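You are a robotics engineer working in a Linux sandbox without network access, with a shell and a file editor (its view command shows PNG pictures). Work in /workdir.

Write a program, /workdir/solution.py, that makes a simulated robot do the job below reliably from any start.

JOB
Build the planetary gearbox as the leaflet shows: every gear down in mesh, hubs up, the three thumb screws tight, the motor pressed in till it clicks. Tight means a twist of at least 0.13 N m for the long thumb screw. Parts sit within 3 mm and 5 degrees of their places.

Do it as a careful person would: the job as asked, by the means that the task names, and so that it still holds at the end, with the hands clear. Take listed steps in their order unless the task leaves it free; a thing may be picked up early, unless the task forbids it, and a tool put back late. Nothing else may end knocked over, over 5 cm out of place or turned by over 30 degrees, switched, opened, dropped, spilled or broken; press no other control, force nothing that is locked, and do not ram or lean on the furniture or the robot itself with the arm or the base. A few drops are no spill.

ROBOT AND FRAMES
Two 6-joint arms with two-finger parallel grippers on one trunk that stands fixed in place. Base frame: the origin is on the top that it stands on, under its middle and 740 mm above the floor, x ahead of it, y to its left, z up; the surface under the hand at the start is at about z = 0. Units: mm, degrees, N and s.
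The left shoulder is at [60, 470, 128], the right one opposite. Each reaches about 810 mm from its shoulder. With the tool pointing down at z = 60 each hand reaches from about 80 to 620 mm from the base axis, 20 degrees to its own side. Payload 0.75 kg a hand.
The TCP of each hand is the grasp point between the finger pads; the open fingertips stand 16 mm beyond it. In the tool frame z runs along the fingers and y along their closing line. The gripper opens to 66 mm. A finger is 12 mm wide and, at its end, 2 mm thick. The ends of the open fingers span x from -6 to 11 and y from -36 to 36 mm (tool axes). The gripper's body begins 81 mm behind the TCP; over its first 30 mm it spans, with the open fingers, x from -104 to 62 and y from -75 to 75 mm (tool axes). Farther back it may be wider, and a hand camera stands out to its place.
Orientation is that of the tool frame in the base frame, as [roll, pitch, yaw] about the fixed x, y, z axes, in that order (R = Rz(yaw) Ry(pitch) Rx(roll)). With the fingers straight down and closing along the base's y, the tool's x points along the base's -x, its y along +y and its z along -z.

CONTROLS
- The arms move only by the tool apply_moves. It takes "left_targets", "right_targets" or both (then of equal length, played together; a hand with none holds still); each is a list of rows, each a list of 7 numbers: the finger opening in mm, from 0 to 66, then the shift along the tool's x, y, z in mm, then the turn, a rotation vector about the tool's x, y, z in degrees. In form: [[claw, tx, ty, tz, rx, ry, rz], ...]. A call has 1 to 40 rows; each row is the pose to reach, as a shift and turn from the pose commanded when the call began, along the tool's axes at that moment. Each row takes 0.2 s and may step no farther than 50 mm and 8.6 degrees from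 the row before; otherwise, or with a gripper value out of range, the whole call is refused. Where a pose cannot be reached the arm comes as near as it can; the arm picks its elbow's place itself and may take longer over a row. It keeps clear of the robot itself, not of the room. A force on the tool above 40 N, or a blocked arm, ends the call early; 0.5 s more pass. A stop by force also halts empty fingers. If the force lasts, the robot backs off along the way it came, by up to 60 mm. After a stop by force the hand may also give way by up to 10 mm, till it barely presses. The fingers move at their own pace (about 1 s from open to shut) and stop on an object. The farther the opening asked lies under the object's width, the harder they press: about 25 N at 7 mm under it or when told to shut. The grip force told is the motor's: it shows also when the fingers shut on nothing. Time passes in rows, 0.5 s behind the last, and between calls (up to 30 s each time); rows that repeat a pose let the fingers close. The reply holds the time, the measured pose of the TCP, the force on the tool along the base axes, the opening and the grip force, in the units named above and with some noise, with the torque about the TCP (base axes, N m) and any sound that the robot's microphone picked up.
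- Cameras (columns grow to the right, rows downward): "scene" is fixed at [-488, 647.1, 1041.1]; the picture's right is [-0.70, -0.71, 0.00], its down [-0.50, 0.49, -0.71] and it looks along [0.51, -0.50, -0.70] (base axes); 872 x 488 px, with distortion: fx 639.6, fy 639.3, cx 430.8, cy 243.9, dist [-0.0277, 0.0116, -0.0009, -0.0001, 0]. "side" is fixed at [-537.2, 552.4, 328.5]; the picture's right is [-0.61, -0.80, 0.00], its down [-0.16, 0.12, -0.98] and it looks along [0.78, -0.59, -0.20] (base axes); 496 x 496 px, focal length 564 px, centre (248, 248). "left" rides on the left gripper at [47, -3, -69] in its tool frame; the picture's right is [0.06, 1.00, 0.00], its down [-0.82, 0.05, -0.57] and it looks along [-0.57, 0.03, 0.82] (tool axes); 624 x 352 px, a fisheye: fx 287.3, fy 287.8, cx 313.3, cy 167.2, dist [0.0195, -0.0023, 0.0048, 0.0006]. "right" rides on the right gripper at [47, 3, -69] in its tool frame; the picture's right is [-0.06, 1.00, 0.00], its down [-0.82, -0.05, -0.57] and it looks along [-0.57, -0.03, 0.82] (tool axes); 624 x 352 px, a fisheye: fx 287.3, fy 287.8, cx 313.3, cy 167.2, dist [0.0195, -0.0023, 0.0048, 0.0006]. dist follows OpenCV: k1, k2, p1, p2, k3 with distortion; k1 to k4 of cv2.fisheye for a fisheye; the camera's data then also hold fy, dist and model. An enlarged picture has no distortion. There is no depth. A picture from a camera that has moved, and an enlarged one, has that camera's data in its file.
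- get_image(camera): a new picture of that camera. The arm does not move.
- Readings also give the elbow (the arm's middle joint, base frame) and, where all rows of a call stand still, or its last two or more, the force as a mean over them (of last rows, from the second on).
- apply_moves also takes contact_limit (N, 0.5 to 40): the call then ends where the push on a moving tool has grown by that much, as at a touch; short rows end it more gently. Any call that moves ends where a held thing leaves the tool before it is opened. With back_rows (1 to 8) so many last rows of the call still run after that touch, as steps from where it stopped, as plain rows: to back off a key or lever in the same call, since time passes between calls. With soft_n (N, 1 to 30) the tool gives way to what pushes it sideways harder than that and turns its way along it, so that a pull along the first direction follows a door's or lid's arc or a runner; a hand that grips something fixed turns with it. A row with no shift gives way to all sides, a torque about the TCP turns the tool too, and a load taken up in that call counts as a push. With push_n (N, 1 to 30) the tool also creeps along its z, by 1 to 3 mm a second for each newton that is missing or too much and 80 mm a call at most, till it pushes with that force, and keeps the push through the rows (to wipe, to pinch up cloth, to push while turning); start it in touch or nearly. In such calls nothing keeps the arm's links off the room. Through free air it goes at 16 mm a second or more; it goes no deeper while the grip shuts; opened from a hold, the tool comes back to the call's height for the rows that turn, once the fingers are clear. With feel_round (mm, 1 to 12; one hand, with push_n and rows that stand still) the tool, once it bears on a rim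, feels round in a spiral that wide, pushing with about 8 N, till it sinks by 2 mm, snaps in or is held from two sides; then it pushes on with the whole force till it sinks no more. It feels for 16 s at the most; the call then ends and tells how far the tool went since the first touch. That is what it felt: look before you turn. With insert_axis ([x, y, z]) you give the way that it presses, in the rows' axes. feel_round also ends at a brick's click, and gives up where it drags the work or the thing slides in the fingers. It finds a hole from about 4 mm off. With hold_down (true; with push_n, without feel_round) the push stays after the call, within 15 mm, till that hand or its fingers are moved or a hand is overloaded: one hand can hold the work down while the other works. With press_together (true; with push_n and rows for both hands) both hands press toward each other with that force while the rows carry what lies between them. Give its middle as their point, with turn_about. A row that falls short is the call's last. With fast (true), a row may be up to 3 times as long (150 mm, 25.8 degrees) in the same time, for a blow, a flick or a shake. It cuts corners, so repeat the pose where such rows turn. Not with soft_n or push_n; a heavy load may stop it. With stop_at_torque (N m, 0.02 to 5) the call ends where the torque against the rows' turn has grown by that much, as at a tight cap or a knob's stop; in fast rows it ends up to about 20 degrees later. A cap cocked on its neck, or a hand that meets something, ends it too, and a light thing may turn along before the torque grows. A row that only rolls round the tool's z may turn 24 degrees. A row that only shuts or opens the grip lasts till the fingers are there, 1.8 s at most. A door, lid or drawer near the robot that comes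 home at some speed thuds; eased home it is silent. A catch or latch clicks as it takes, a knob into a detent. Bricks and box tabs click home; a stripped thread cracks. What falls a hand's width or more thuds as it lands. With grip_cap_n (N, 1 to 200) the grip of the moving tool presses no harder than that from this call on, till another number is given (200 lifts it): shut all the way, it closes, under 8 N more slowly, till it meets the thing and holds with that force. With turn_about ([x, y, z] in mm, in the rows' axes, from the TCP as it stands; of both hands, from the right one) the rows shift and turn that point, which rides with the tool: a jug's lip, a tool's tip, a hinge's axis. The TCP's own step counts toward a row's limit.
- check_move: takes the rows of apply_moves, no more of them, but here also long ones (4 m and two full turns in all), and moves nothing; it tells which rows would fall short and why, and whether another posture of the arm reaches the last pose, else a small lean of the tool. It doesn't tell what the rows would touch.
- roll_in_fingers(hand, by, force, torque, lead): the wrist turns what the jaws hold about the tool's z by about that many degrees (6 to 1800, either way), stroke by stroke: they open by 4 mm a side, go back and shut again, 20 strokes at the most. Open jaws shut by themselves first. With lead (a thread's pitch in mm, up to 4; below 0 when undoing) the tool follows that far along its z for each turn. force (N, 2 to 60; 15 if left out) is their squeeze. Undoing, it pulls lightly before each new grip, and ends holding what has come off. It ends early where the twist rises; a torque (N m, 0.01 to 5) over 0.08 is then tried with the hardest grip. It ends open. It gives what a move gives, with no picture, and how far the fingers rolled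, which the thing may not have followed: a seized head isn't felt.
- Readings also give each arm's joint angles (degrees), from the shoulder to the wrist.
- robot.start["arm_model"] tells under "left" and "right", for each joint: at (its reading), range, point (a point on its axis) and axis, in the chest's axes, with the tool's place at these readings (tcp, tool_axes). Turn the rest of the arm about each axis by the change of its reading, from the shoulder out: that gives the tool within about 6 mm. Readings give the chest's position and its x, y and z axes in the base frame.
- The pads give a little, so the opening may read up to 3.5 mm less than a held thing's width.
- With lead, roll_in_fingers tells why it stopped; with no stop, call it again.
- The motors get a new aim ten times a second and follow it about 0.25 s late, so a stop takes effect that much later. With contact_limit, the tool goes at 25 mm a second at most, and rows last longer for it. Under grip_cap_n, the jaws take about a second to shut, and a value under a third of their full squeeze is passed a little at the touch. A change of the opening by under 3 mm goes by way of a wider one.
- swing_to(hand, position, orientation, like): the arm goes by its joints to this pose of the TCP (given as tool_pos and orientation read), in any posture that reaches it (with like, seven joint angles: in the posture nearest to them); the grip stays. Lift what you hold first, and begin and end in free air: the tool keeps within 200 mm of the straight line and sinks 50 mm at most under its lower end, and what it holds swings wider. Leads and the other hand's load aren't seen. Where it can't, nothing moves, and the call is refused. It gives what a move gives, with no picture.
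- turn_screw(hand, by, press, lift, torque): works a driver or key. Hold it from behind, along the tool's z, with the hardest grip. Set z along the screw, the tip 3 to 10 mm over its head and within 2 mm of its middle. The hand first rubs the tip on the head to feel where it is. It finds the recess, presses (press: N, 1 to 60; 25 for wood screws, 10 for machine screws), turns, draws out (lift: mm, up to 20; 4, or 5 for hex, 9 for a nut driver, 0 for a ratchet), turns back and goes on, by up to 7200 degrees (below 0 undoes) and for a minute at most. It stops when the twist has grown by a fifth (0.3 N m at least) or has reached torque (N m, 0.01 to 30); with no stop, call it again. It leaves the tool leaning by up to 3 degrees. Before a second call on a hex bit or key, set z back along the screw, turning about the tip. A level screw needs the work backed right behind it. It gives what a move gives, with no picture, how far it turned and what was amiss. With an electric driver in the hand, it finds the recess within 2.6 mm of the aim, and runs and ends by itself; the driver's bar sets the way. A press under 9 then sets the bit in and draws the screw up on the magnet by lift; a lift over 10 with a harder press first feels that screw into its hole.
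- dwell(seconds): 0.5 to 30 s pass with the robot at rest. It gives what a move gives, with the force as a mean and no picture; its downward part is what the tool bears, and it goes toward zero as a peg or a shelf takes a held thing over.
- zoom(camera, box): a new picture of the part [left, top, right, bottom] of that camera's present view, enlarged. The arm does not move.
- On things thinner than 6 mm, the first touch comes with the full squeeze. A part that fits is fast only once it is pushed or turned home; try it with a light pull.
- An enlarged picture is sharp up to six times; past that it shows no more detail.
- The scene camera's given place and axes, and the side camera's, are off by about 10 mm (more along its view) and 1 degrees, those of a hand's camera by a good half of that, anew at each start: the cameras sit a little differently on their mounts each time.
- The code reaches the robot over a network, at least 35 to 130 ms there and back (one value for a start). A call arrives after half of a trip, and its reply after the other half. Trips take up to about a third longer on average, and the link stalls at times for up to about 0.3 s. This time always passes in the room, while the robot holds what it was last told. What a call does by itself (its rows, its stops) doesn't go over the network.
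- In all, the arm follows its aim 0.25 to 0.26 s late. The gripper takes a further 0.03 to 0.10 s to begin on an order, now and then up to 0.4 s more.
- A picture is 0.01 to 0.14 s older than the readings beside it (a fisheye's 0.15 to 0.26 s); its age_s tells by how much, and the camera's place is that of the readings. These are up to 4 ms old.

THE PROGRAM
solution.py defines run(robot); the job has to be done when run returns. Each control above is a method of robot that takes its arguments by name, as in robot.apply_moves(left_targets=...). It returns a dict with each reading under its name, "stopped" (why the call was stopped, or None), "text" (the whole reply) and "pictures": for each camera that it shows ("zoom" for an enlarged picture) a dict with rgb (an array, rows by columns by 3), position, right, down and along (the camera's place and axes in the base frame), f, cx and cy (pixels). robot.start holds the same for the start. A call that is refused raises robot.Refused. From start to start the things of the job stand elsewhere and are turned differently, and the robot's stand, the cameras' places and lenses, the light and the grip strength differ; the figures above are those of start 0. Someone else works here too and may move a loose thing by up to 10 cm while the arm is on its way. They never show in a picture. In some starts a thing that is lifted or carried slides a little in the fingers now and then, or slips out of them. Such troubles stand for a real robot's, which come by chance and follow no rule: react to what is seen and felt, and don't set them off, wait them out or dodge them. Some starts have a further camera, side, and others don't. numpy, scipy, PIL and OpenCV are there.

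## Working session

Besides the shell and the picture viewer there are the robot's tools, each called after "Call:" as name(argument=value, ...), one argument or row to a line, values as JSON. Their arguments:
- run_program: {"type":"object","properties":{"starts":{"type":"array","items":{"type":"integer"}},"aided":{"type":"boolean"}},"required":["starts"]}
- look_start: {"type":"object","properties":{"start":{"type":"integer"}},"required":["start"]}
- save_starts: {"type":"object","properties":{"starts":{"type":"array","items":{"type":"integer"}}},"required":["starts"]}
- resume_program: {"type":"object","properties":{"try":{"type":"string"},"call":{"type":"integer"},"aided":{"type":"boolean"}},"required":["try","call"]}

Start 0 reads:
t: 0.0
left_tool_pos: [352.4, 224.3, 223.5]
left_orientation: [179.4, -0.4, 179.9]
left_contact_force: [-0.5, 0.5, -0.3]
left_torque: [0.01, -0.02, -0.01]
left_width: 66.0
left_grip_force: 0.0
left_joint angles: [40.2, 4.8, 0.0, 84.9, -0.2, 91.0, 40.0]
left_elbow: [125.0, 416.0, 421.9]
right_tool_pos: [395.4, -469.7, 218.2]
right_orientation: [-179.9, -0.8, -179.9]
right_contact_force: [-0.8, -1.0, 0.4]
right_torque: [-0.02, 0.0, 0.02]
right_width: 66.0
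right_grip_force: 0.1
right_joint angles: [0.1, -4.0, 0.0, 96.6, -0.1, 88.3, 0.0]
right_elbow: [98.9, -469.9, 431.1]
chest position: [-0.0, 0.0, 127.9]
chest axes: [[1.0, 0.0, 0.0], [0.0, 1.0, 0.0], [0.0, 0.0, 1.0]]
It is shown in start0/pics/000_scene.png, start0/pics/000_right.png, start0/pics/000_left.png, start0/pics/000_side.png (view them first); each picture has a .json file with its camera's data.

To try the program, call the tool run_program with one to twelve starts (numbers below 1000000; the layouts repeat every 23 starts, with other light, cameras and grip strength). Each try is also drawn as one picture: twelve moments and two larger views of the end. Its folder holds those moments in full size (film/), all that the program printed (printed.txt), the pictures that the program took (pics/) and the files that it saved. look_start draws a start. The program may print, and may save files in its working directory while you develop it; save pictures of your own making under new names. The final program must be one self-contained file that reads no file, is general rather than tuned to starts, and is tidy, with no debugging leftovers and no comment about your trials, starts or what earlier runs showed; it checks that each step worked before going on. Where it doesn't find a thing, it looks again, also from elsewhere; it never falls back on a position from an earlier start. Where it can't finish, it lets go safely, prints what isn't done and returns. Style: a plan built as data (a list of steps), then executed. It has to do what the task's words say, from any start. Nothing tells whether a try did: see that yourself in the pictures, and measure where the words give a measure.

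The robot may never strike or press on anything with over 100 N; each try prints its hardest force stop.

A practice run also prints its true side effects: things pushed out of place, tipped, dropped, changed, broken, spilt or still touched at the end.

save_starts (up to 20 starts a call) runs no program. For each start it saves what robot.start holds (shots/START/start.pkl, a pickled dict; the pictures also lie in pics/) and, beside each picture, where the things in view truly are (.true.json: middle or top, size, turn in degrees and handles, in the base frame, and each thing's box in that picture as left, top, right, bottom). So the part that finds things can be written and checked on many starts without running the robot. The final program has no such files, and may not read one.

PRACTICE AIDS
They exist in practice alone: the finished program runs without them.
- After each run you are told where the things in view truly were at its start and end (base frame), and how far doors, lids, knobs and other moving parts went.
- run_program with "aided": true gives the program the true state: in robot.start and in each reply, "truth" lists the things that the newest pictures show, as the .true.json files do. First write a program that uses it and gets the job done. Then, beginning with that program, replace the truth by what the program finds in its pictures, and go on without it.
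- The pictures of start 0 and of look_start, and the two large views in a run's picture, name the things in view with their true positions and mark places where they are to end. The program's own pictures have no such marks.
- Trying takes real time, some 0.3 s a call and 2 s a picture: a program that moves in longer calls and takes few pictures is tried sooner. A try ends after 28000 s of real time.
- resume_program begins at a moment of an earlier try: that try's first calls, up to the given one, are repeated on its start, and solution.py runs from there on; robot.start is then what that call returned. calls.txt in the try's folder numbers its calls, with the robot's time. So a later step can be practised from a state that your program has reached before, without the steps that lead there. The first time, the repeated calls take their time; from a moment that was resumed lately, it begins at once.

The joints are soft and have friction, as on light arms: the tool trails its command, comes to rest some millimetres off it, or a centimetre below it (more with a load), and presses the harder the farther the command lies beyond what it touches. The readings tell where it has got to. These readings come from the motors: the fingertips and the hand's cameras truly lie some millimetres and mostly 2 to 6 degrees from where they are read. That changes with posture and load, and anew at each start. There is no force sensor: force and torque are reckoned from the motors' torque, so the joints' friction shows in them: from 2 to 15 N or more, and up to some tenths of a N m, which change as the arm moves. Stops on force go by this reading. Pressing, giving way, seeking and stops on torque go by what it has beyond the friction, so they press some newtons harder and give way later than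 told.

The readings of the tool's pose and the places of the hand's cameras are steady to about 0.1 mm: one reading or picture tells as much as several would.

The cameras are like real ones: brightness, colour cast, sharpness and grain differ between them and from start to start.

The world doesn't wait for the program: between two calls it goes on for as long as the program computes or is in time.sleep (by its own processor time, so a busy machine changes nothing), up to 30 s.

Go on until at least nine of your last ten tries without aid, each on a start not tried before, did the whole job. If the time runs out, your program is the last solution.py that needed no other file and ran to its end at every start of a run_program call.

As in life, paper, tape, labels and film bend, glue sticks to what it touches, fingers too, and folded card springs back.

```bash
cd /workdir; ls -laR . | head -60; for f in start0/pics/*.json; do echo $f; cat $f; echo; done; nproc; free -g; python3 -c "import cv2, numpy, scipy; print(cv2.__version__, numpy.__version__, scipy.__version__)"
```

```text
.:
total 16
drwxr-xr-x  4 agent agent 4096 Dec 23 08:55 .
drwxr-xr-x 22 root  root  4096 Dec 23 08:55 ..
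drwxr-xr-x  2 agent agent 4096 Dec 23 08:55 pics
drwxr-xr-x  3 agent agent 4096 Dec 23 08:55 start0

./pics:
total 8
drwxr-xr-x 2 agent agent 4096 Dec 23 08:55 .
drwxr-xr-x 4 agent agent 4096 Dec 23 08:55 ..

./start0:
total 12
drwxr-xr-x 3 agent agent 4096 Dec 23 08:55 .
drwxr-xr-x 4 agent agent 4096 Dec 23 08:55 ..
drwxr-xr-x 2 agent agent 4096 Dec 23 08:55 pics

./start0/pics:
total 1520
drwxr-xr-x 2 agent agent   4096 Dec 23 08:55 .
drwxr-xr-x 3 agent agent   4096 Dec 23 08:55 ..
-rw-r--r-- 1 agent agent    270 Jan  1  1970 000_left.json
-rw-r--r-- 1 agent agent 340744 Jan  1  1970 000_left.png
-rw-r--r-- 1 agent agent    273 Jan  1  1970 000_right.json
-rw-r--r-- 1 agent agent 203268 Jan  1  1970 000_right.png
-rw-r--r-- 1 agent agent    278 Jan  1  1970 000_scene.json
-rw-r--r-- 1 agent agent 576757 Jan  1  1970 000_scene.png
-rw-r--r-- 1 agent agent    195 Jan  1  1970 000_side.json
-rw-r--r-- 1 agent agent 404832 Jan  1  1970 000_side.png
start0/pics/000_left.json
{"position": [306.1, 220.9, 292.6], "right": [-0.0563, 0.9983, 0.0114], "down": [0.821, 0.0397, 0.5696], "along": [0.5682, 0.0415, -0.8218], "f": 287.3, "cx": 313.3, "cy": 167.2, "fy": 287.8, "dist": [0.0195, -0.0023, 0.0048, 0.0006], "model": "fisheye", "age_s": 0.176}
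start0/pics/000_right.json
{"position": [349.1, -466.0, 288.7], "right": [0.0598, 0.9982, -0.0027], "down": [0.8251, -0.0479, 0.563], "along": [0.5618, -0.0358, -0.8264], "f": 287.3, "cx": 313.3, "cy": 167.2, "fy": 287.8, "dist": [0.0195, -0.0023, 0.0048, 0.0006], "model": "fisheye", "age_s": 0.202}
start0/pics/000_scene.json
{"position": [-488.0, 647.1, 1041.1], "right": [-0.7035, -0.7107, 0.0], "down": [-0.4973, 0.4923, -0.7143], "along": [0.5076, -0.5026, -0.6998], "f": 639.6, "cx": 430.8, "cy": 243.9, "fy": 639.3, "dist": [-0.0277, 0.0116, -0.0009, -0.0001, 0], "model": "radial", "age_s": 0.094}
start0/pics/000_side.json
{"position": [-537.2, 552.4, 328.5], "right": [-0.6055, -0.7958, 0.0], "down": [-0.1629, 0.124, -0.9788], "along": [0.779, -0.5927, -0.2047], "f": 564.0, "cx": 248.0, "cy": 248.0, "age_s": 0.042}
2
               total        used        free      shared  buff/cache   available
Mem:               3           0           3           0           0           3
Swap:              0           0           0
4.12.0 2.3.5 1.16.1
```

View /workdir/start0/pics/000_scene.png

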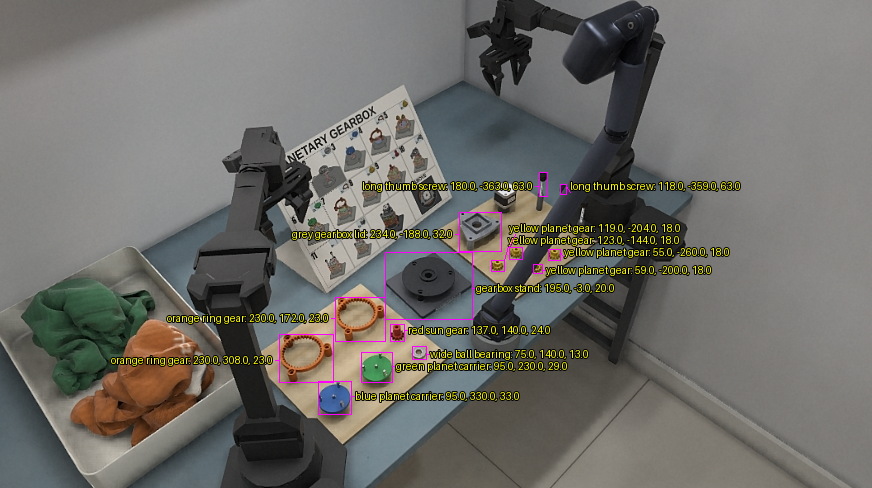

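View /workdir/start0/pics/000_right.png

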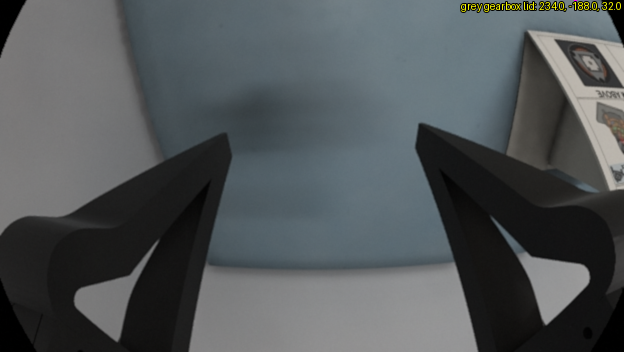

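View /workdir/start0/pics/000_left.png

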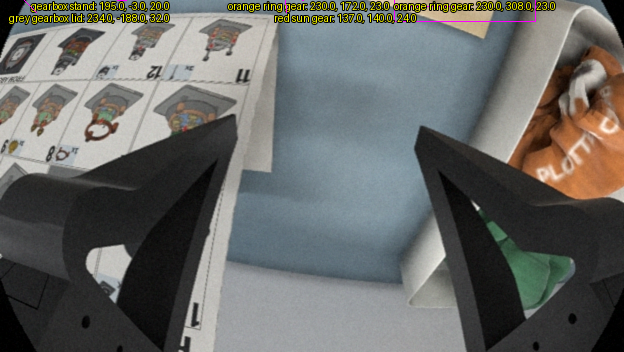

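View /workdir/start0/pics/000_side.png

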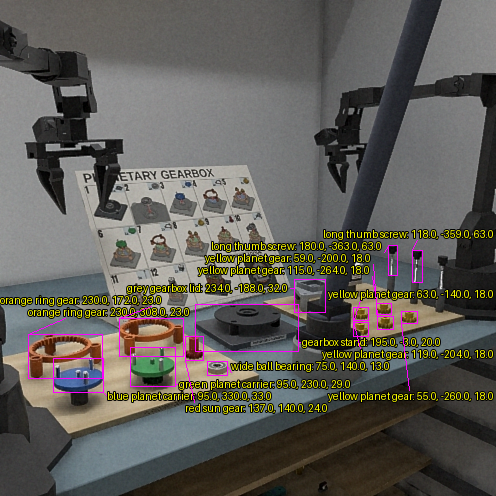

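Call:
save_starts(
  starts=[0,1,2,3,4,5,6,7,8,9,10,11,12,13,14,15,16,17,18,19],
)

```text
shots/0: start.pkl, pics/000_scene.true.json, pics/000_right.true.json, pics/000_left.true.json, pics/000_side.true.json
shots/1: start.pkl, pics/000_scene.true.json, pics/000_right.true.json, pics/000_left.true.json, pics/000_side.true.json
shots/2: start.pkl, pics/000_scene.true.json, pics/000_right.true.json, pics/000_left.true.json, pics/000_side.true.json
shots/3: start.pkl, pics/000_scene.true.json, pics/000_right.true.json, pics/000_left.true.json, pics/000_side.true.json
shots/4: start.pkl, pics/000_scene.true.json, pics/000_right.true.json, pics/000_left.true.json, pics/000_side.true.json
shots/5: start.pkl, pics/000_scene.true.json, pics/000_right.true.json, pics/000_left.true.json, pics/000_side.true.json
shots/6: start.pkl, pics/000_scene.true.json, pics/000_right.true.json, pics/000_left.true.json, pics/000_side.true.json
shots/7: start.pkl, pics/000_scene.true.json, pics/000_right.true.json, pics/000_left.true.json, pics/000_side.true.json
shots/8: start.pkl, pics/000_scene.true.json, pics/000_right.true.json, pics/000_left.true.json, pics/000_side.true.json
shots/9: start.pkl, pics/000_scene.true.json, pics/000_right.true.json, pics/000_left.true.json, pics/000_side.true.json
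shots/10: start.pkl, pics/000_scene.true.json, pics/000_right.true.json, pics/000_left.true.json, pics/000_side.true.json
shots/11: start.pkl, pics/000_scene.true.json, pics/000_right.true.json, pics/000_left.true.json, pics/000_side.true.json
shots/12: start.pkl, pics/000_scene.true.json, pics/000_right.true.json, pics/000_left.true.json, pics/000_side.true.json
shots/13: start.pkl, pics/000_scene.true.json, pics/000_right.true.json, pics/000_left.true.json, pics/000_side.true.json
shots/14: start.pkl, pics/000_scene.true.json, pics/000_right.true.json, pics/000_left.true.json, pics/000_side.true.json
shots/15: start.pkl, pics/000_scene.true.json, pics/000_right.true.json, pics/000_left.true.json, pics/000_side.true.json
shots/16: start.pkl, pics/000_scene.true.json, pics/000_right.true.json, pics/000_left.true.json, pics/000_side.true.json
shots/17: start.pkl, pics/000_scene.true.json, pics/000_right.true.json, pics/000_left.true.json, pics/000_side.true.json
shots/18: start.pkl, pics/000_scene.true.json, pics/000_right.true.json, pics/000_left.true.json, pics/000_side.true.json
shots/19: start.pkl, pics/000_scene.true.json, pics/000_right.true.json, pics/000_left.true.json, pics/000_side.true.json
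```

```bash
cd /workdir; ls shots/0 shots/0/pics; for c in scene side left right; do echo $c; cat shots/0/pics/000_$c.true.json; echo; done; python3 -c "
import pickle
d=pickle.load(open('shots/0/start.pkl','rb'))
for k,v in d.items():
    if k=='pictures':
        for c,p in v.items(): print(c,{a:(b.shape if a=='rgb' else b) for a,b in p.items()})
    else: print(k,repr(v))
"
```

```text
shots/0:
pics
start.pkl

shots/0/pics:
000_left.json
000_left.png
000_left.true.json
000_right.json
000_right.png
000_right.true.json
000_scene.json
000_scene.png
000_scene.true.json
000_side.json
000_side.png
000_side.true.json
scene
{"time_s": 0.0, "things": [{"name": "gearbox stand", "centre": [195.0, -3.0, 20.0], "size": [140.0, 130.0, 40.0], "yaw": -95.0, "tilt": 0, "foot_top_z": [0.0, 40.0], "box": [385, 252, 472, 319]}, {"name": "wide ball bearing", "centre": [75.0, 140.0, 13.0], "size": [28.0, 28.0, 8.0], "yaw": -90.0, "tilt": 0, "foot_top_z": [9.0, 17.0], "box": [412, 346, 426, 359]}, {"name": "blue planet carrier", "centre": [95.0, 330.0, 33.0], "size": [58.0, 58.0, 48.0], "yaw": -90.0, "tilt": 0, "foot_top_z": [9.0, 57.0], "box": [318, 381, 351, 414]}, {"name": "green planet carrier", "centre": [95.0, 230.0, 29.0], "size": [58.0, 58.0, 40.0], "yaw": -90.0, "tilt": 0, "foot_top_z": [9.0, 49.0], "box": [361, 352, 392, 382]}, {"name": "orange ring gear", "centre": [230.0, 308.0, 23.0], "size": [99.0, 98.0, 28.0], "yaw": -90.0, "tilt": 0, "foot_top_z": [9.0, 37.0], "box": [279, 334, 333, 382]}, {"name": "yellow planet gear", "centre": [123.0, -144.0, 18.0], "size": [26.0, 26.0, 17.0], "yaw": -94.0, "tilt": 0, "foot_top_z": [9.0, 26.0], "box": [491, 260, 504, 271]}, {"name": "yellow planet gear", "centre": [119.0, -204.0, 18.0], "size": [26.0, 26.0, 17.0], "yaw": -87.0, "tilt":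 0, "foot_top_z": [9.0, 26.0], "box": [509, 247, 522, 259]}, {"name": "yellow planet gear", "centre": [115.0, -264.0, 18.0], "size": [26.0, 26.0, 17.0], "yaw": -80.0, "tilt": 0, "foot_top_z": [9.0, 26.0]}, {"name": "orange ring gear", "centre": [230.0, 172.0, 23.0], "size": [99.0, 98.0, 28.0], "yaw": -90.0, "tilt": 0, "foot_top_z": [9.0, 37.0], "box": [335, 297, 385, 341]}, {"name": "yellow planet gear", "centre": [63.0, -140.0, 18.0], "size": [26.0, 26.0, 17.0], "yaw": -94.0, "tilt": 0, "foot_top_z": [9.0, 26.0]}, {"name": "yellow planet gear", "centre": [59.0, -200.0, 18.0], "size": [26.0, 26.0, 17.0], "yaw": -87.0, "tilt": 0, "foot_top_z": [9.0, 26.0], "box": [533, 264, 542, 273]}, {"name": "yellow planet gear", "centre": [55.0, -260.0, 18.0], "size": [26.0, 26.0, 17.0], "yaw": -81.0, "tilt": 0, "foot_top_z": [9.0, 26.0], "box": [548, 249, 560, 260]}, {"name": "red sun gear", "centre": [137.0, 140.0, 24.0], "size": [27.0, 27.0, 30.0], "yaw": -90.0, "tilt": 0, "foot_top_z": [9.0, 39.0], "box": [390, 324, 404, 341]}, {"name": "grey gearbox lid", "centre": [234.0, -188.0, 32.0], "size": [100.0, 94.0, 45.0], "yaw": -94.0, "tilt": 0, "foot_top_z": [9.0, 54.0], "box": [459, 212, 501, 251]}, {"name": "long thumb screw", "centre": [180.0, -363.0, 63.0], "size": [18.0, 18.0, 107.0], "yaw": -94.0, "tilt": 2, "foot_top_z": [9.0, 116.0], "box": [539, 172, 547, 196]}, {"name": "long thumb screw", "centre": [118.0, -359.0, 63.0], "size": [18.0, 18.0, 107.0], "yaw": -94.0, "tilt": 0, "foot_top_z": [9.0, 116.0], "box": [560, 184, 566, 194]}]}
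side
{"time_s": 0.0, "things": [{"name": "gearbox stand", "centre": [195.0, -3.0, 20.0], "size": [140.0, 130.0, 40.0], "yaw": -95.0, "tilt": 0, "foot_top_z": [0.0, 40.0], "box": [195, 304, 298, 351]}, {"name": "wide ball bearing", "centre": [75.0, 140.0, 13.0], "size": [28.0, 28.0, 8.0], "yaw": -90.0, "tilt": 0, "foot_top_z": [9.0, 17.0], "box": [207, 361, 227, 375]}, {"name": "blue planet carrier", "centre": [95.0, 330.0, 33.0], "size": [58.0, 58.0, 48.0], "yaw": -90.0, "tilt": 0, "foot_top_z": [9.0, 57.0], "box": [53, 358, 103, 392]}, {"name": "green planet carrier", "centre": [95.0, 230.0, 29.0], "size": [58.0, 58.0, 40.0], "yaw": -90.0, "tilt": 0, "foot_top_z": [9.0, 49.0], "box": [130, 347, 175, 386]}, {"name": "orange ring gear", "centre": [230.0, 308.0, 23.0], "size": [99.0, 98.0, 28.0], "yaw": -90.0, "tilt": 0, "foot_top_z": [9.0, 37.0], "box": [28, 334, 102, 378]}, {"name": "yellow planet gear", "centre": [123.0, -144.0, 18.0], "size": [26.0, 26.0, 17.0], "yaw": -94.0, "tilt": 0, "foot_top_z": [9.0, 26.0]}, {"name": "yellow planet gear", "centre": [119.0, -204.0, 18.0], "size": [26.0, 26.0, 17.0], "yaw": -87.0, "tilt": 0, "foot_top_z": [9.0, 26.0], "box": [353, 307, 368, 320]}, {"name": "yellow planet gear", "centre": [115.0, -264.0, 18.0], "size": [26.0, 26.0, 17.0], "yaw": -80.0, "tilt": 0, "foot_top_z": [9.0, 26.0], "box": [376, 303, 391, 314]}, {"name": "orange ring gear", "centre": [230.0, 172.0, 23.0], "size": [99.0, 98.0, 28.0], "yaw": -90.0, "tilt": 0, "foot_top_z": [9.0, 37.0], "box": [119, 318, 183, 356]}, {"name": "yellow planet gear", "centre": [63.0, -140.0, 18.0], "size": [26.0, 26.0, 17.0], "yaw": -94.0, "tilt": 0, "foot_top_z": [9.0, 26.0], "box": [353, 322, 368, 336]}, {"name": "yellow planet gear", "centre": [59.0, -200.0, 18.0], "size": [26.0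, 26.0, 17.0], "yaw": -87.0, "tilt": 0, "foot_top_z": [9.0, 26.0], "box": [377, 316, 393, 329]}, {"name": "yellow planet gear", "centre": [55.0, -260.0, 18.0], "size": [26.0, 26.0, 17.0], "yaw": -81.0, "tilt": 0, "foot_top_z": [9.0, 26.0], "box": [401, 311, 417, 323]}, {"name": "red sun gear", "centre": [137.0, 140.0, 24.0], "size": [27.0, 27.0, 30.0], "yaw": -90.0, "tilt": 0, "foot_top_z": [9.0, 39.0], "box": [185, 336, 203, 360]}, {"name": "grey gearbox lid", "centre": [234.0, -188.0, 32.0], "size": [100.0, 94.0, 45.0], "yaw": -94.0, "tilt": 0, "foot_top_z": [9.0, 54.0], "box": [294, 279, 325, 312]}, {"name": "long thumb screw", "centre": [180.0, -363.0, 63.0], "size": [18.0, 18.0, 107.0], "yaw": -94.0, "tilt": 2, "foot_top_z": [9.0, 116.0], "box": [388, 245, 397, 275]}, {"name": "long thumb screw", "centre": [118.0, -359.0, 63.0], "size": [18.0, 18.0, 107.0], "yaw": -94.0, "tilt": 0, "foot_top_z": [9.0, 116.0], "box": [412, 250, 422, 282]}]}
left
{"time_s": 0.0, "things": [{"name": "gearbox stand", "centre": [195.0, -3.0, 20.0], "size": [140.0, 130.0, 40.0], "yaw": -95.0, "tilt": 0, "foot_top_z": [0.0, 40.0], "box": [31, -162, 222, -5]}, {"name": "wide ball bearing", "centre": [75.0, 140.0, 13.0], "size": [28.0, 28.0, 8.0], "yaw": -90.0, "tilt": 0, "foot_top_z": [9.0, 17.0]}, {"name": "blue planet carrier", "centre": [95.0, 330.0, 33.0], "size": [58.0, 58.0, 48.0], "yaw": -90.0, "tilt": 0, "foot_top_z": [9.0, 57.0]}, {"name": "green planet carrier", "centre": [95.0, 230.0, 29.0], "size": [58.0, 58.0, 40.0], "yaw": -90.0, "tilt": 0, "foot_top_z": [9.0, 49.0]}, {"name": "orange ring gear", "centre": [230.0, 308.0, 23.0], "size": [99.0, 98.0, 28.0], "yaw": -90.0, "tilt": 0, "foot_top_z": [9.0, 37.0], "box": [394, -115, 535, 21]}, {"name": "yellow planet gear", "centre":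 [123.0, -144.0, 18.0], "size": [26.0, 26.0, 17.0], "yaw": -94.0, "tilt": 0, "foot_top_z": [9.0, 26.0]}, {"name": "yellow planet gear", "centre": [119.0, -204.0, 18.0], "size": [26.0, 26.0, 17.0], "yaw": -87.0, "tilt": 0, "foot_top_z": [9.0, 26.0]}, {"name": "yellow planet gear", "centre": [115.0, -264.0, 18.0], "size": [26.0, 26.0, 17.0], "yaw": -80.0, "tilt": 0, "foot_top_z": [9.0, 26.0]}, {"name": "orange ring gear", "centre": [230.0, 172.0, 23.0], "size": [99.0, 98.0, 28.0], "yaw": -90.0, "tilt": 0, "foot_top_z": [9.0, 37.0], "box": [228, -142, 379, -32]}, {"name": "yellow planet gear", "centre": [63.0, -140.0, 18.0], "size": [26.0, 26.0, 17.0], "yaw": -94.0, "tilt": 0, "foot_top_z": [9.0, 26.0]}, {"name": "yellow planet gear", "centre": [59.0, -200.0, 18.0], "size": [26.0, 26.0, 17.0], "yaw": -87.0, "tilt": 0, "foot_top_z": [9.0, 26.0]}, {"name": "yellow planet gear", "centre": [55.0, -260.0, 18.0], "size": [26.0, 26.0, 17.0], "yaw": -81.0, "tilt": 0, "foot_top_z": [9.0, 26.0]}, {"name": "red sun gear", "centre": [137.0, 140.0, 24.0], "size": [27.0, 27.0, 30.0], "yaw": -90.0, "tilt": 0, "foot_top_z": [9.0, 39.0], "box": [274, -170, 298, -162]}, {"name": "grey gearbox lid", "centre": [234.0, -188.0, 32.0], "size": [100.0, 94.0, 45.0], "yaw": -94.0, "tilt": 0, "foot_top_z": [9.0, 54.0], "box": [9, -106, 63, -16]}, {"name": "long thumb screw", "centre": [180.0, -363.0, 63.0], "size": [18.0, 18.0, 107.0], "yaw": -94.0, "tilt": 2, "foot_top_z": [9.0, 116.0]}, {"name": "long thumb screw", "centre": [118.0, -359.0, 63.0], "size": [18.0, 18.0, 107.0], "yaw": -94.0, "tilt": 0, "foot_top_z": [9.0, 116.0]}]}
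right
{"time_s": 0.0, "things": [{"name": "gearbox stand", "centre": [195.0, -3.0, 20.0], "size": [140.0, 130.0, 40.0], "yaw": -95.0, "tilt": 0, "foot_top_z": [0.0, 40.0]}, {"name": "wide ball bearing", "centre": [75.0, 140.0, 13.0], "size": [28.0, 28.0, 8.0], "yaw": -90.0, "tilt": 0, "foot_top_z": [9.0, 17.0]}, {"name": "blue planet carrier", "centre": [95.0, 330.0, 33.0], "size": [58.0, 58.0, 48.0], "yaw": -90.0, "tilt": 0, "foot_top_z": [9.0, 57.0]}, {"name": "green planet carrier", "centre": [95.0, 230.0, 29.0], "size": [58.0, 58.0, 40.0], "yaw": -90.0, "tilt": 0, "foot_top_z": [9.0, 49.0]}, {"name": "orange ring gear", "centre": [230.0, 308.0, 23.0], "size": [99.0, 98.0, 28.0], "yaw": -90.0, "tilt": 0, "foot_top_z": [9.0, 37.0]}, {"name": "yellow planet gear", "centre": [123.0, -144.0, 18.0], "size": [26.0, 26.0, 17.0], "yaw": -94.0, "tilt": 0, "foot_top_z": [9.0, 26.0]}, {"name": "yellow planet gear", "centre": [119.0, -204.0, 18.0], "size": [26.0, 26.0, 17.0], "yaw": -87.0, "tilt": 0, "foot_top_z": [9.0, 26.0]}, {"name": "yellow planet gear", "centre": [115.0, -264.0, 18.0], "size": [26.0, 26.0, 17.0], "yaw": -80.0, "tilt": 0, "foot_top_z": [9.0, 26.0]}, {"name": "orange ring gear", "centre": [230.0, 172.0, 23.0], "size": [99.0, 98.0, 28.0], "yaw": -90.0, "tilt": 0, "foot_top_z": [9.0, 37.0]}, {"name": "yellow planet gear", "centre": [63.0, -140.0, 18.0], "size": [26.0, 26.0, 17.0], "yaw": -94.0, "tilt": 0, "foot_top_z": [9.0, 26.0]}, {"name": "yellow planet gear", "centre": [59.0, -200.0, 18.0], "size": [26.0, 26.0, 17.0], "yaw": -87.0, "tilt": 0, "foot_top_z": [9.0, 26.0]}, {"name": "yellow planet gear", "centre": [55.0, -260.0, 18.0], "size": [26.0, 26.0, 17.0], "yaw": -81.0, "tilt": 0, "foot_top_z": [9.0, 26.0]}, {"name": "red sun gear", "centre": [137.0, 140.0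, 24.0], "size": [27.0, 27.0, 30.0], "yaw": -90.0, "tilt": 0, "foot_top_z": [9.0, 39.0]}, {"name": "grey gearbox lid", "centre": [234.0, -188.0, 32.0], "size": [100.0, 94.0, 45.0], "yaw": -94.0, "tilt": 0, "foot_top_z": [9.0, 54.0], "box": [531, -124, 621, -9]}, {"name": "long thumb screw", "centre": [180.0, -363.0, 63.0], "size": [18.0, 18.0, 107.0], "yaw": -94.0, "tilt": 2, "foot_top_z": [9.0, 116.0]}, {"name": "long thumb screw", "centre": [118.0, -359.0, 63.0], "size": [18.0, 18.0, 107.0], "yaw": -94.0, "tilt": 0, "foot_top_z": [9.0, 116.0]}]}
stopped None
text 't: 0.0\nleft_tool_pos: [352.4, 224.3, 223.5]\nleft_orientation: [179.4, -0.4, 179.9]\nleft_contact_force: [-0.5, 0.5, -0.3]\nleft_torque: [0.01, -0.02, -0.01]\nleft_width: 66.0\nleft_grip_force: 0.0\nleft_joint angles: [40.2, 4.8, 0.0, 84.9, -0.2, 91.0, 40.0]\nleft_elbow: [125.0, 416.0, 421.9]\nright_tool_pos: [395.4, -469.7, 218.2]\nright_orientation: [-179.9, -0.8, -179.9]\nright_contact_force: [-0.8, -1.0, 0.4]\nright_torque: [-0.02, 0.0, 0.02]\nright_width: 66.0\nright_grip_force: 0.1\nright_joint angles: [0.1, -4.0, 0.0, 96.6, -0.1, 88.3, 0.0]\nright_elbow: [98.9, -469.9, 431.1]\nchest position: [-0.0, 0.0, 127.9]\nchest axes: [[1.0, 0.0, 0.0], [0.0, 1.0, 0.0], [0.0, 0.0, 1.0]]'
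t 0.0
left_tool_pos [352.4, 224.3, 223.5]
left_orientation [179.4, -0.4, 179.9]
left_contact_force [-0.5, 0.5, -0.3]
left_torque [0.01, -0.02, -0.01]
left_width 66.0
left_grip_force 0.0
left_joint angles [40.2, 4.8, 0.0, 84.9, -0.2, 91.0, 40.0]
left_elbow [125.0, 416.0, 421.9]
right_tool_pos [395.4, -469.7, 218.2]
right_orientation [-179.9, -0.8, -179.9]
right_contact_force [-0.8, -1.0, 0.4]
right_torque [-0.02, 0.0, 0.02]
right_width 66.0
right_grip_force 0.1
right_joint angles [0.1, -4.0, 0.0, 96.6, -0.1, 88.3, 0.0]
right_elbow [98.9, -469.9, 431.1]
chest position [-0.0, 0.0, 127.9]
chest axes [[1.0, 0.0, 0.0], [0.0, 1.0, 0.0], [0.0, 0.0, 1.0]]
scene {'position': array([-488. ,  647.1, 1041.1]), 'right': array([-0.7035, -0.7107,  0.    ]), 'down': array([-0.4973,  0.4923, -0.7143]), 'along': array([ 0.5076, -0.5026, -0.6998]), 'f': 639.6, 'cx': 430.8, 'cy': 243.9, 'fy': 639.3, 'dist': array([-0.0277,  0.0116, -0.0009, -0.0001,  0.    ]), 'model': 'radial', 'age_s': 0.094, 'rgb': (488, 872, 3)}
right {'position': array([ 349.1, -466. ,  288.7]), 'right': array([ 0.0598,  0.9982, -0.0027]), 'down': array([ 0.8251, -0.0479,  0.563 ]), 'along': array([ 0.5618, -0.0358, -0.8264]), 'f': 287.3, 'cx': 313.3, 'cy': 167.2, 'fy': 287.8, 'dist': array([ 0.0195, -0.0023,  0.0048,  0.0006]), 'model': 'fisheye', 'age_s': 0.202, 'rgb': (352, 624, 3)}
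left {'position': array([306.1, 220.9, 292.6]), 'right': array([-0.0563,  0.9983,  0.0114]), 'down': array([0.821 , 0.0397, 0.5696]), 'along': array([ 0.5682,  0.0415, -0.8218]), 'f': 287.3, 'cx': 313.3, 'cy': 167.2, 'fy': 287.8, 'dist': array([ 0.0195, -0.0023,  0.0048,  0.0006]), 'model': 'fisheye', 'age_s': 0.176, 'rgb': (352, 624, 3)}
side {'position': array([-537.2,  552.4,  328.5]), 'right': array([-0.6055, -0.7958,  0.    ]), 'down': array([-0.1629,  0.124 , -0.9788]), 'along': array([ 0.779 , -0.5927, -0.2047]), 'f': 564.0, 'cx': 248.0, 'cy': 248.0, 'age_s': 0.042, 'rgb': (496, 496, 3)}
arm_model {'left': {'at': [40.15, 4.81, 0.0, 84.94, -0.19, 91.01, 40.01], 'range': [[-175.0, 175.0], [-104.0, 70.0], [0.0, 0.0], [2.0, 178.0], [-175.0, 175.0], [-105.0, 126.0], [-175.0, 175.0]], 'point': [[60.0, 470.0, -48.0], [60.0, 470.0, 0.0], [60.0, 470.0, 0.0], [124.6, 415.5, 294.0], [277.5, 286.5, 294.8], [353.9, 222.0, 295.3], [353.0, 223.2, 190.5]], 'axis': [[0.0, 0.0, -1.0], [0.6449, 0.7643, 0.0], [0.0, 0.0, 0.0], [0.6449, 0.7643, 0.0], [-0.7643, 0.6448, -0.0043], [0.6448, 0.7643, 0.0033], [0.0081, -0.0111, 0.9999]], 'slides': [False, False, False, False, False, False, False], 'tcp': [352.3, 224.3, 95.5], 'tool_axes': [[-1.0, 0.0017, 0.0073], [0.0018, 0.9999, 0.0111], [-0.0073, 0.0111, -0.9999]]}, 'right': {'at': [0.14, -3.96, 0.0, 96.55, -0.11, 88.29, 0.03], 'range': [[-175.0, 175.0], [-104.0, 70.0], [0.0, 0.0], [2.0, 178.0], [-175.0, 175.0], [-105.0, 126.0], [-175.0, 175.0]], 'point': [[60.0, -470.0, -48.0], [60.0, -470.0, 0.0], [60.0, -470.0, 0.0], [98.7, -469.9, 303.4], [298.5, -469.4, 294.4], [398.4, -469.2, 289.8], [396.8, -469.4, 185.1]], 'axis': [[0.0, 0.0, 1.0], [-0.0025, 1.0, 0.0], [0.0, 0.0, 0.0], [-0.0025, 1.0, 0.0], [0.999, 0.0025, -0.0453], [-0.0026, 1.0, -0.002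], [-0.0155, -0.002, -0.9999]], 'slides': [False, False, False, False, False, False, False], 'tcp': [395.4, -469.6, 90.1], 'tool_axes': [[-0.9999, -0.0013, 0.0147], [-0.0013, 1.0, -0.002], [-0.0147, -0.002, -0.9999]]}}
```

Call:
save_starts(
  starts=[20,21,22],
)

```text
shots/20: start.pkl, pics/000_scene.true.json, pics/000_right.true.json, pics/000_left.true.json, pics/000_side.true.json
shots/21: start.pkl, pics/000_scene.true.json, pics/000_right.true.json, pics/000_left.true.json, pics/000_side.true.json
shots/22: start.pkl, pics/000_scene.true.json, pics/000_right.true.json, pics/000_left.true.json, pics/000_side.true.json
```

```bash
cd /workdir; mkdir -p dev view; cat > dev/a.py <<'E'
import json,glob,pickle,os
import numpy as np, cv2
ims=[]
for s in range(23):
    th={}
    for f in sorted(glob.glob(f'shots/{s}/pics/*.true.json')):
        for t in json.load(open(f))['things']:
            th[(t['name'],tuple(t['centre']))]=t
    d=pickle.load(open(f'shots/{s}/start.pkl','rb'))
    print('==',s,list(d['pictures']),d['left_tool_pos'],d['right_tool_pos'],d['chest position'],d['arm_model']['left']['point'][1],d['arm_model']['right']['point'][1],np.round(d['pictures']['scene']['position']))
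    print('  ', '; '.join(f"{k[0].replace(' planet','').replace(' gear','')} {int(t['centre'][0])},{int(t['centre'][1])},{int(t['centre'][2])} y{int(t['yaw'])}" for k,t in sorted(th.items())))
    ims.append(cv2.imread(f'shots/{s}/pics/000_scene.png'))
for k in range(4):
    sub=ims[k*6:k*6+6]
    while len(sub)<6: sub.append(np.zeros_like(ims[0]))
    cv2.imwrite(f'view/scenes{k}.png',np.vstack([np.hstack(sub[i*2:i*2+2]) for i in range(3)]))
E
python3 dev/a.py
```

```text
== 0 ['scene', 'right', 'left', 'side'] [352.4, 224.3, 223.5] [395.4, -469.7, 218.2] [-0.0, 0.0, 127.9] [60.0, 470.0, 0.0] [60.0, -470.0, 0.0] [-488.  647. 1041.]
   blue carrier 95,330,33 y-90; gearbox stand 195,-3,20 y-95; green carrier 95,230,29 y-90; greybox lid 234,-188,32 y-94; long thumb screw 118,-359,63 y-94; long thumb screw 180,-363,63 y-94; orange ring 230,172,23 y-90; orange ring 230,308,23 y-90; red sun 137,140,24 y-90; wide ball bearing 75,140,13 y-90; yellow 55,-260,18 y-81; yellow 59,-200,18 y-87; yellow 63,-140,18 y-94; yellow 115,-264,18 y-80; yellow 119,-204,18 y-87; yellow 123,-144,18 y-94
== 1 ['scene', 'right', 'left', 'side'] [312.7, 278.0, 313.0] [349.8, -50.1, 221.2] [0.1, 0.1, 128.1] [60.0, 470.0, 0.0] [60.0, -470.0, 0.0] [-147.  409.  854.]
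   blue carrier 95,330,33 y-90; gearbox stand 164,3,20 y-99; green carrier 95,230,29 y-90; greybox lid 237,-168,32 y-90; long thumb screw 133,-348,63 y-90; long thumb screw 195,-348,63 y-90; orange ring 230,172,23 y-90; orange ring 230,308,23 y-90; red sun 137,140,24 y-90; wide ball bearing 75,140,13 y-90; yellow 63,-252,18 y-76; yellow 63,-192,18 y-83; yellow 63,-132,18 y-90; yellow 123,-252,18 y-76; yellow 123,-192,18 y-83; yellow 123,-132,18 y-90
== 2 ['scene', 'right', 'left', 'side'] [334.8, 250.4, 270.2] [396.5, -471.1, 263.9] [0.1, 0.1, 128.0] [60.0, 470.0, 0.0] [60.0, -470.0, 0.0] [-467. -561.  668.]
   blue carrier 95,330,33 y-90; gearbox stand 227,-7,20 y-95; green carrier 95,230,29 y-90; greybox lid 249,-184,32 y-90; long thumb screw 147,-361,63 y-93; long thumb screw 209,-362,63 y-91; orange ring 230,172,23 y-90; orange ring 230,308,23 y-90; red sun 137,140,24 y-90; wide ball bearing 75,140,13 y-90; yellow 71,-154,18 y-89; yellow 74,-211,18 y-82; yellow 75,-271,18 y-76; yellow 132,-152,18 y-89; yellow 133,-211,18 y-83; yellow 134,-271,18 y-75
== 3 ['scene', 'right', 'left', 'side'] [320.3, 269.1, 291.0] [396.7, -469.6, 286.5] [-0.0, 0.2, 128.0] [60.0, 470.0, 0.0] [60.0, -470.0, 0.0] [-327. -401.  945.]
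   blue carrier 45,330,33 y-90; gearbox stand 145,4,20 y-89; green carrier 45,230,29 y-90; greybox lid 182,-170,32 y-88; long thumb screw 86,-354,63 y-88; long thumb screw 148,-351,63 y-87; orange ring 180,172,23 y-90; orange ring 180,308,23 y-90; red sun 87,140,24 y-90; wide ball bearing 25,140,13 y-90; yellow 7,-143,18 y-88; yellow 10,-202,18 y-80; yellow 12,-262,18 y-74; yellow 67,-140,18 y-87; yellow 70,-199,18 y-81; yellow 72,-259,18 y-74
== 4 ['scene', 'right', 'left', 'side'] [383.6, 281.9, 257.9] [396.0, -470.5, 252.7] [-0.2, 0.1, 127.9] [60.0, 470.0, 0.0] [60.0, -470.0, 0.0] [-256.  325.  932.]
   blue carrier 95,330,33 y-90; gearbox stand 160,0,20 y-92; green carrier 95,230,29 y-90; greybox lid 244,-183,32 y-89; long thumb screw 145,-362,63 y-91; long thumb screw 207,-363,63 y-89; orange ring 230,172,23 y-90; orange ring 230,308,23 y-90; red sun 137,140,24 y-90; wide ball bearing 75,140,13 y-90; yellow 67,-153,18 y-88; yellow 69,-213,18 y-81; yellow 71,-271,18 y-75; yellow 128,-151,18 y-89; yellow 129,-211,18 y-82; yellow 132,-269,18 y-75
== 5 ['scene', 'right', 'left', 'side'] [301.6, 290.8, 345.8] [395.5, -469.2, 203.4] [-0.3, 0.2, 128.0] [60.0, 470.0, 0.0] [60.0, -470.0, 0.0] [-496. -510.  726.]
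   blue carrier 45,330,33 y-90; gearbox stand 145,3,20 y-81; green carrier 45,230,29 y-90; greybox lid 187,-168,32 y-90; long thumb screw 83,-348,63 y-90; long thumb screw 145,-348,63 y-90; orange ring 180,172,23 y-90; orange ring 180,308,23 y-90; red sun 87,140,24 y-90; wide ball bearing 25,140,13 y-90; yellow 13,-252,18 y-76; yellow 13,-192,18 y-83; yellow 13,-132,18 y-90; yellow 73,-252,18 y-76; yellow 73,-192,18 y-83; yellow 73,-132,18 y-90
== 6 ['scene', 'right', 'left', 'side'] [310.7, 280.3, 333.3] [346.1, -68.0, 221.5] [0.1, 0.1, 128.1] [60.0, 470.0, 0.0] [60.0, -470.0, 0.0] [-465.  630.  983.]
   blue carrier 95,330,33 y-90; gearbox stand 174,-2,20 y-80; green carrier 95,230,29 y-90; greybox lid 240,-174,32 y-92; long thumb screw 130,-351,63 y-92; long thumb screw 192,-353,63 y-92; orange ring 230,172,23 y-90; orange ring 230,308,23 y-90; red sun 137,140,24 y-90; wide ball bearing 75,140,13 y-90; yellow 64,-252,18 y-78; yellow 66,-192,18 y-85; yellow 68,-132,18 y-92; yellow 124,-254,18 y-78; yellow 126,-194,18 y-85; yellow 128,-134,18 y-92
== 7 ['scene', 'right', 'left', 'side'] [274.6, 224.0, 325.5] [395.5, -469.4, 203.6] [-0.1, -0.0, 128.1] [60.0, 470.0, 0.0] [60.0, -470.0, 0.0] [-166. -522.  949.]
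   blue carrier 45,330,33 y-90; gearbox stand 133,-7,20 y-88; green carrier 45,230,29 y-90; greybox lid 188,-167,32 y-91; long thumb screw 80,-345,63 y-91; long thumb screw 142,-346,63 y-91; orange ring 180,172,23 y-90; orange ring 180,308,23 y-90; red sun 87,140,24 y-90; wide ball bearing 25,140,13 y-90; yellow 13,-247,18 y-77; yellow 14,-187,18 y-84; yellow 15,-127,18 y-91; yellow 73,-249,18 y-77; yellow 74,-189,18 y-84; yellow 75,-129,18 y-91
== 8 ['scene', 'right', 'left', 'side'] [316.7, 273.6, 286.6] [351.6, -32.5, 221.4] [0.2, -0.0, 128.0] [60.0, 470.0, 0.0] [60.0, -470.0, 0.0] [-246.  432.  787.]
   blue carrier 95,330,33 y-90; gearbox stand 170,-5,20 y-95; green carrier 95,230,29 y-90; greybox lid 237,-168,32 y-90; long thumb screw 133,-348,63 y-90; long thumb screw 195,-348,63 y-90; orange ring 230,172,23 y-90; orange ring 230,308,23 y-90; red sun 137,140,24 y-90; wide ball bearing 75,140,13 y-90; yellow 63,-252,18 y-76; yellow 63,-192,18 y-83; yellow 63,-132,18 y-90; yellow 123,-252,18 y-76; yellow 123,-192,18 y-83; yellow 123,-132,18 y-90
== 9 ['scene', 'right', 'left', 'side'] [293.9, 298.0, 289.9] [396.6, -469.5, 285.1] [-0.1, 0.1, 128.2] [60.0, 470.0, 0.0] [60.0, -470.0, 0.0] [-423.  655. 1126.]
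   blue carrier 45,330,33 y-90; gearbox stand 136,-4,20 y-83; green carrier 45,230,29 y-90; greybox lid 187,-168,32 y-90; long thumb screw 83,-348,63 y-90; long thumb screw 145,-348,63 y-90; orange ring 180,172,23 y-90; orange ring 180,308,23 y-90; red sun 87,140,24 y-90; wide ball bearing 25,140,13 y-90; yellow 13,-252,18 y-76; yellow 13,-192,18 y-83; yellow 13,-132,18 y-90; yellow 73,-252,18 y-76; yellow 73,-192,18 y-83; yellow 73,-132,18 y-90
== 10 ['scene', 'right', 'left', 'side'] [414.4, 354.9, 252.2] [396.3, -470.7, 246.9] [-0.1, -0.0, 128.1] [60.0, 470.0, 0.0] [60.0, -470.0, 0.0] [-209.  731. 1156.]
   blue carrier 45,330,33 y-90; gearbox stand 181,2,20 y-83; green carrier 45,230,29 y-90; greybox lid 187,-168,32 y-90; long thumb screw 83,-348,63 y-90; long thumb screw 145,-348,63 y-90; orange ring 180,172,23 y-90; orange ring 180,308,23 y-90; red sun 87,140,24 y-90; wide ball bearing 25,140,13 y-90; yellow 13,-252,18 y-76; yellow 13,-192,18 y-83; yellow 13,-132,18 y-90; yellow 73,-252,18 y-76; yellow 73,-192,18 y-83; yellow 73,-132,18 y-90
== 11 ['scene', 'right', 'left', 'side'] [390.3, 421.9, 291.2] [397.1, -470.3, 285.5] [-0.0, 0.1, 128.0] [60.0, 470.0, 0.0] [60.0, -470.0, 0.0] [-388.  808. 1076.]
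   blue carrier 45,330,33 y-90; gearbox stand 157,2,20 y-97; green carrier 45,230,29 y-90; greybox lid 187,-168,32 y-90; long thumb screw 83,-348,63 y-90; long thumb screw 145,-348,63 y-90; orange ring 180,172,23 y-90; orange ring 180,308,23 y-90; red sun 87,140,24 y-90; wide ball bearing 25,140,13 y-90; yellow 13,-252,18 y-76; yellow 13,-192,18 y-83; yellow 13,-132,18 y-90; yellow 73,-252,18 y-76; yellow 73,-192,18 y-83; yellow 73,-132,18 y-90
== 12 ['scene', 'right', 'left', 'side'] [294.3, 195.8, 271.3] [345.2, -73.6, 221.5] [0.1, -0.0, 128.1] [60.0, 470.0, 0.0] [60.0, -470.0, 0.0] [-239.  491.  751.]
   blue carrier 95,330,33 y-90; gearbox stand 156,-7,20 y-94; green carrier 95,230,29 y-90; greybox lid 237,-168,32 y-90; long thumb screw 133,-348,63 y-90; long thumb screw 195,-348,63 y-90; orange ring 230,172,23 y-90; orange ring 230,308,23 y-90; red sun 137,140,24 y-90; wide ball bearing 75,140,13 y-90; yellow 63,-252,18 y-76; yellow 63,-192,18 y-83; yellow 63,-132,18 y-90; yellow 123,-252,18 y-76; yellow 123,-192,18 y-83; yellow 123,-132,18 y-90
== 13 ['scene', 'right', 'left', 'side'] [327.7, 311.8, 280.8] [396.6, -469.6, 275.1] [0.1, 0.1, 128.0] [60.0, 470.0, 0.0] [60.0, -470.0, 0.0] [-228.  501.  833.]
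   blue carrier 95,330,33 y-90; gearbox stand 163,-2,20 y-87; green carrier 95,230,29 y-90; greybox lid 236,-183,32 y-94; long thumb screw 121,-356,63 y-94; long thumb screw 183,-360,63 y-94; orange ring 230,172,23 y-90; orange ring 230,308,23 y-90; red sun 137,140,24 y-90; wide ball bearing 75,140,13 y-90; yellow 57,-255,18 y-80; yellow 61,-195,18 y-87; yellow 65,-136,18 y-94; yellow 117,-259,18 y-80; yellow 121,-199,18 y-87; yellow 125,-139,18 y-94
== 14 ['scene', 'right', 'left', 'side'] [372.8, 299.7, 224.2] [395.4, -469.7, 218.6] [0.2, 0.1, 128.0] [60.0, 470.0, 0.0] [60.0, -470.0, 0.0] [-496. -555.  628.]
   blue carrier 95,330,33 y-90; gearbox stand 152,-1,20 y-82; green carrier 95,230,29 y-90; greybox lid 241,-178,32 y-92; long thumb screw 131,-354,63 y-92; long thumb screw 193,-356,63 y-92; orange ring 230,172,23 y-90; orange ring 230,308,23 y-90; red sun 137,140,24 y-90; wide ball bearing 75,140,13 y-90; yellow 64,-256,18 y-78; yellow 66,-196,18 y-85; yellow 68,-136,18 y-92; yellow 124,-258,18 y-78; yellow 126,-198,18 y-85; yellow 128,-138,18 y-92
== 15 ['scene', 'right', 'left', 'side'] [279.2, 312.2, 352.1] [395.8, -469.5, 203.8] [-0.1, -0.0, 128.0] [60.0, 470.0, 0.0] [60.0, -470.0, 0.0] [-429.  612. 1140.]
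   blue carrier 45,330,33 y-90; gearbox stand 134,4,20 y-84; green carrier 45,230,29 y-90; greybox lid 187,-168,32 y-90; long thumb screw 83,-348,63 y-90; long thumb screw 145,-348,63 y-90; orange ring 180,172,23 y-90; orange ring 180,308,23 y-90; red sun 87,140,24 y-90; wide ball bearing 25,140,13 y-90; yellow 13,-252,18 y-76; yellow 13,-192,18 y-83; yellow 13,-132,18 y-90; yellow 73,-252,18 y-76; yellow 73,-192,18 y-83; yellow 73,-132,18 y-90
== 16 ['scene', 'right', 'left', 'side'] [329.7, 325.9, 268.8] [396.4, -469.4, 262.9] [0.0, 0.1, 128.0] [60.0, 470.0, 0.0] [60.0, -470.0, 0.0] [-368.  670. 1139.]
   blue carrier 45,330,33 y-90; gearbox stand 145,0,20 y-90; green carrier 45,230,29 y-90; greybox lid 185,-168,32 y-88; long thumb screw 88,-351,63 y-88; long thumb screw 150,-349,63 y-88; orange ring 180,172,23 y-90; orange ring 180,308,23 y-90; red sun 87,140,24 y-90; wide ball bearing 25,140,13 y-90; yellow 10,-138,18 y-88; yellow 13,-198,18 y-81; yellow 15,-258,18 y-74; yellow 70,-136,18 y-88; yellow 72,-196,18 y-81; yellow 75,-256,18 y-74
== 17 ['scene', 'right', 'left', 'side'] [306.6, 284.7, 323.0] [395.3, -469.7, 203.0] [0.1, -0.0, 127.9] [60.0, 470.0, 0.0] [60.0, -470.0, 0.0] [-662.  676.  903.]
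   blue carrier 45,330,33 y-90; gearbox stand 157,8,20 y-93; green carrier 45,230,29 y-90; greybox lid 187,-172,32 y-88; long thumb screw 89,-351,63 y-87; long thumb screw 151,-350,63 y-88; orange ring 180,172,23 y-90; orange ring 180,308,23 y-90; red sun 87,140,24 y-90; wide ball bearing 25,140,13 y-90; yellow 10,-146,18 y-87; yellow 13,-206,18 y-80; yellow 16,-265,18 y-73; yellow 70,-143,18 y-87; yellow 73,-202,18 y-81; yellow 76,-261,18 y-74
== 18 ['scene', 'right', 'left', 'side'] [294.6, 297.5, 343.8] [395.3, -470.4, 203.4] [0.2, 0.1, 128.0] [60.0, 470.0, 0.0] [60.0, -470.0, 0.0] [-536.  703.  994.]
   blue carrier 45,330,33 y-90; gearbox stand 136,-12,20 y-90; green carrier 45,230,29 y-90; greybox lid 187,-179,32 y-91; long thumb screw 81,-356,63 y-90; long thumb screw 144,-358,63 y-92; orange ring 180,172,23 y-90; orange ring 180,308,23 y-90; red sun 87,140,24 y-90; wide ball bearing 25,140,13 y-90; yellow 13,-262,18 y-76; yellow 13,-202,18 y-83; yellow 14,-142,18 y-90; yellow 73,-263,18 y-77; yellow 73,-203,18 y-84; yellow 74,-143,18 y-91
== 19 ['scene', 'right', 'left', 'side'] [350.5, 276.4, 223.5] [395.3, -469.5, 217.7] [0.2, 0.1, 128.0] [60.0, 470.0, 0.0] [60.0, -470.0, 0.0] [-208. -550.  914.]
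   blue carrier 45,330,33 y-90; gearbox stand 148,-2,20 y-97; green carrier 45,230,29 y-90; greybox lid 189,-183,32 y-93; long thumb screw 77,-357,63 y-93; long thumb screw 139,-360,63 y-93; orange ring 180,172,23 y-90; orange ring 180,308,23 y-90; red sun 87,140,24 y-90; wide ball bearing 25,140,13 y-90; yellow 12,-258,18 y-79; yellow 14,-198,18 y-86; yellow 17,-138,18 y-93; yellow 72,-261,18 y-79; yellow 74,-201,18 y-86; yellow 77,-141,18 y-93
== 20 ['scene', 'right', 'left', 'side'] [336.7, 335.8, 263.7] [396.5, -469.4, 257.9] [0.1, 0.0, 128.0] [60.0, 470.0, 0.0] [60.0, -470.0, 0.0] [-160.  509.  886.]
   blue carrier 45,330,33 y-90; gearbox stand 153,-5,20 y-84; green carrier 45,230,29 y-90; greybox lid 187,-168,32 y-90; long thumb screw 83,-348,63 y-90; long thumb screw 145,-348,63 y-90; orange ring 180,172,23 y-90; orange ring 180,308,23 y-90; red sun 87,140,24 y-90; wide ball bearing 25,140,13 y-90; yellow 13,-252,18 y-76; yellow 13,-192,18 y-83; yellow 13,-132,18 y-90; yellow 73,-252,18 y-76; yellow 73,-192,18 y-83; yellow 73,-132,18 y-90
== 21 ['scene', 'right', 'left', 'side'] [301.7, 289.8, 340.7] [395.6, -469.8, 203.8] [-0.1, -0.0, 127.7] [60.0, 470.0, 0.0] [60.0, -470.0, 0.0] [-388. -493.  842.]
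   blue carrier 45,330,33 y-90; gearbox stand 157,0,20 y-87; green carrier 45,230,29 y-90; greybox lid 189,-174,32 y-89; long thumb screw 89,-353,63 y-89; long thumb screw 151,-352,63 y-90; orange ring 180,172,23 y-90; orange ring 180,308,23 y-90; red sun 87,140,24 y-90; wide ball bearing 25,140,13 y-90; yellow 13,-145,18 y-88; yellow 15,-204,18 y-82; yellow 17,-264,18 y-75; yellow 73,-142,18 y-88; yellow 75,-202,18 y-81; yellow 77,-262,18 y-75
== 22 ['scene', 'right', 'left', 'side'] [303.6, 288.9, 318.1] [395.0, -469.7, 203.1] [0.1, 0.0, 128.0] [60.0, 470.0, 0.0] [60.0, -470.0, 0.0] [-208.  540.  831.]
   blue carrier 45,330,33 y-90; gearbox stand 164,1,20 y-83; green carrier 45,230,29 y-90; greybox lid 182,-179,32 y-93; long thumb screw 70,-354,63 y-93; long thumb screw 132,-357,63 y-93; orange ring 180,172,23 y-90; orange ring 180,308,23 y-90; red sun 87,140,24 y-90; wide ball bearing 25,140,13 y-90; yellow 4,-255,18 y-79; yellow 7,-195,18 y-86; yellow 10,-135,18 y-93; yellow 64,-258,18 y-79; yellow 67,-198,18 y-86; yellow 70,-138,18 y-93
```

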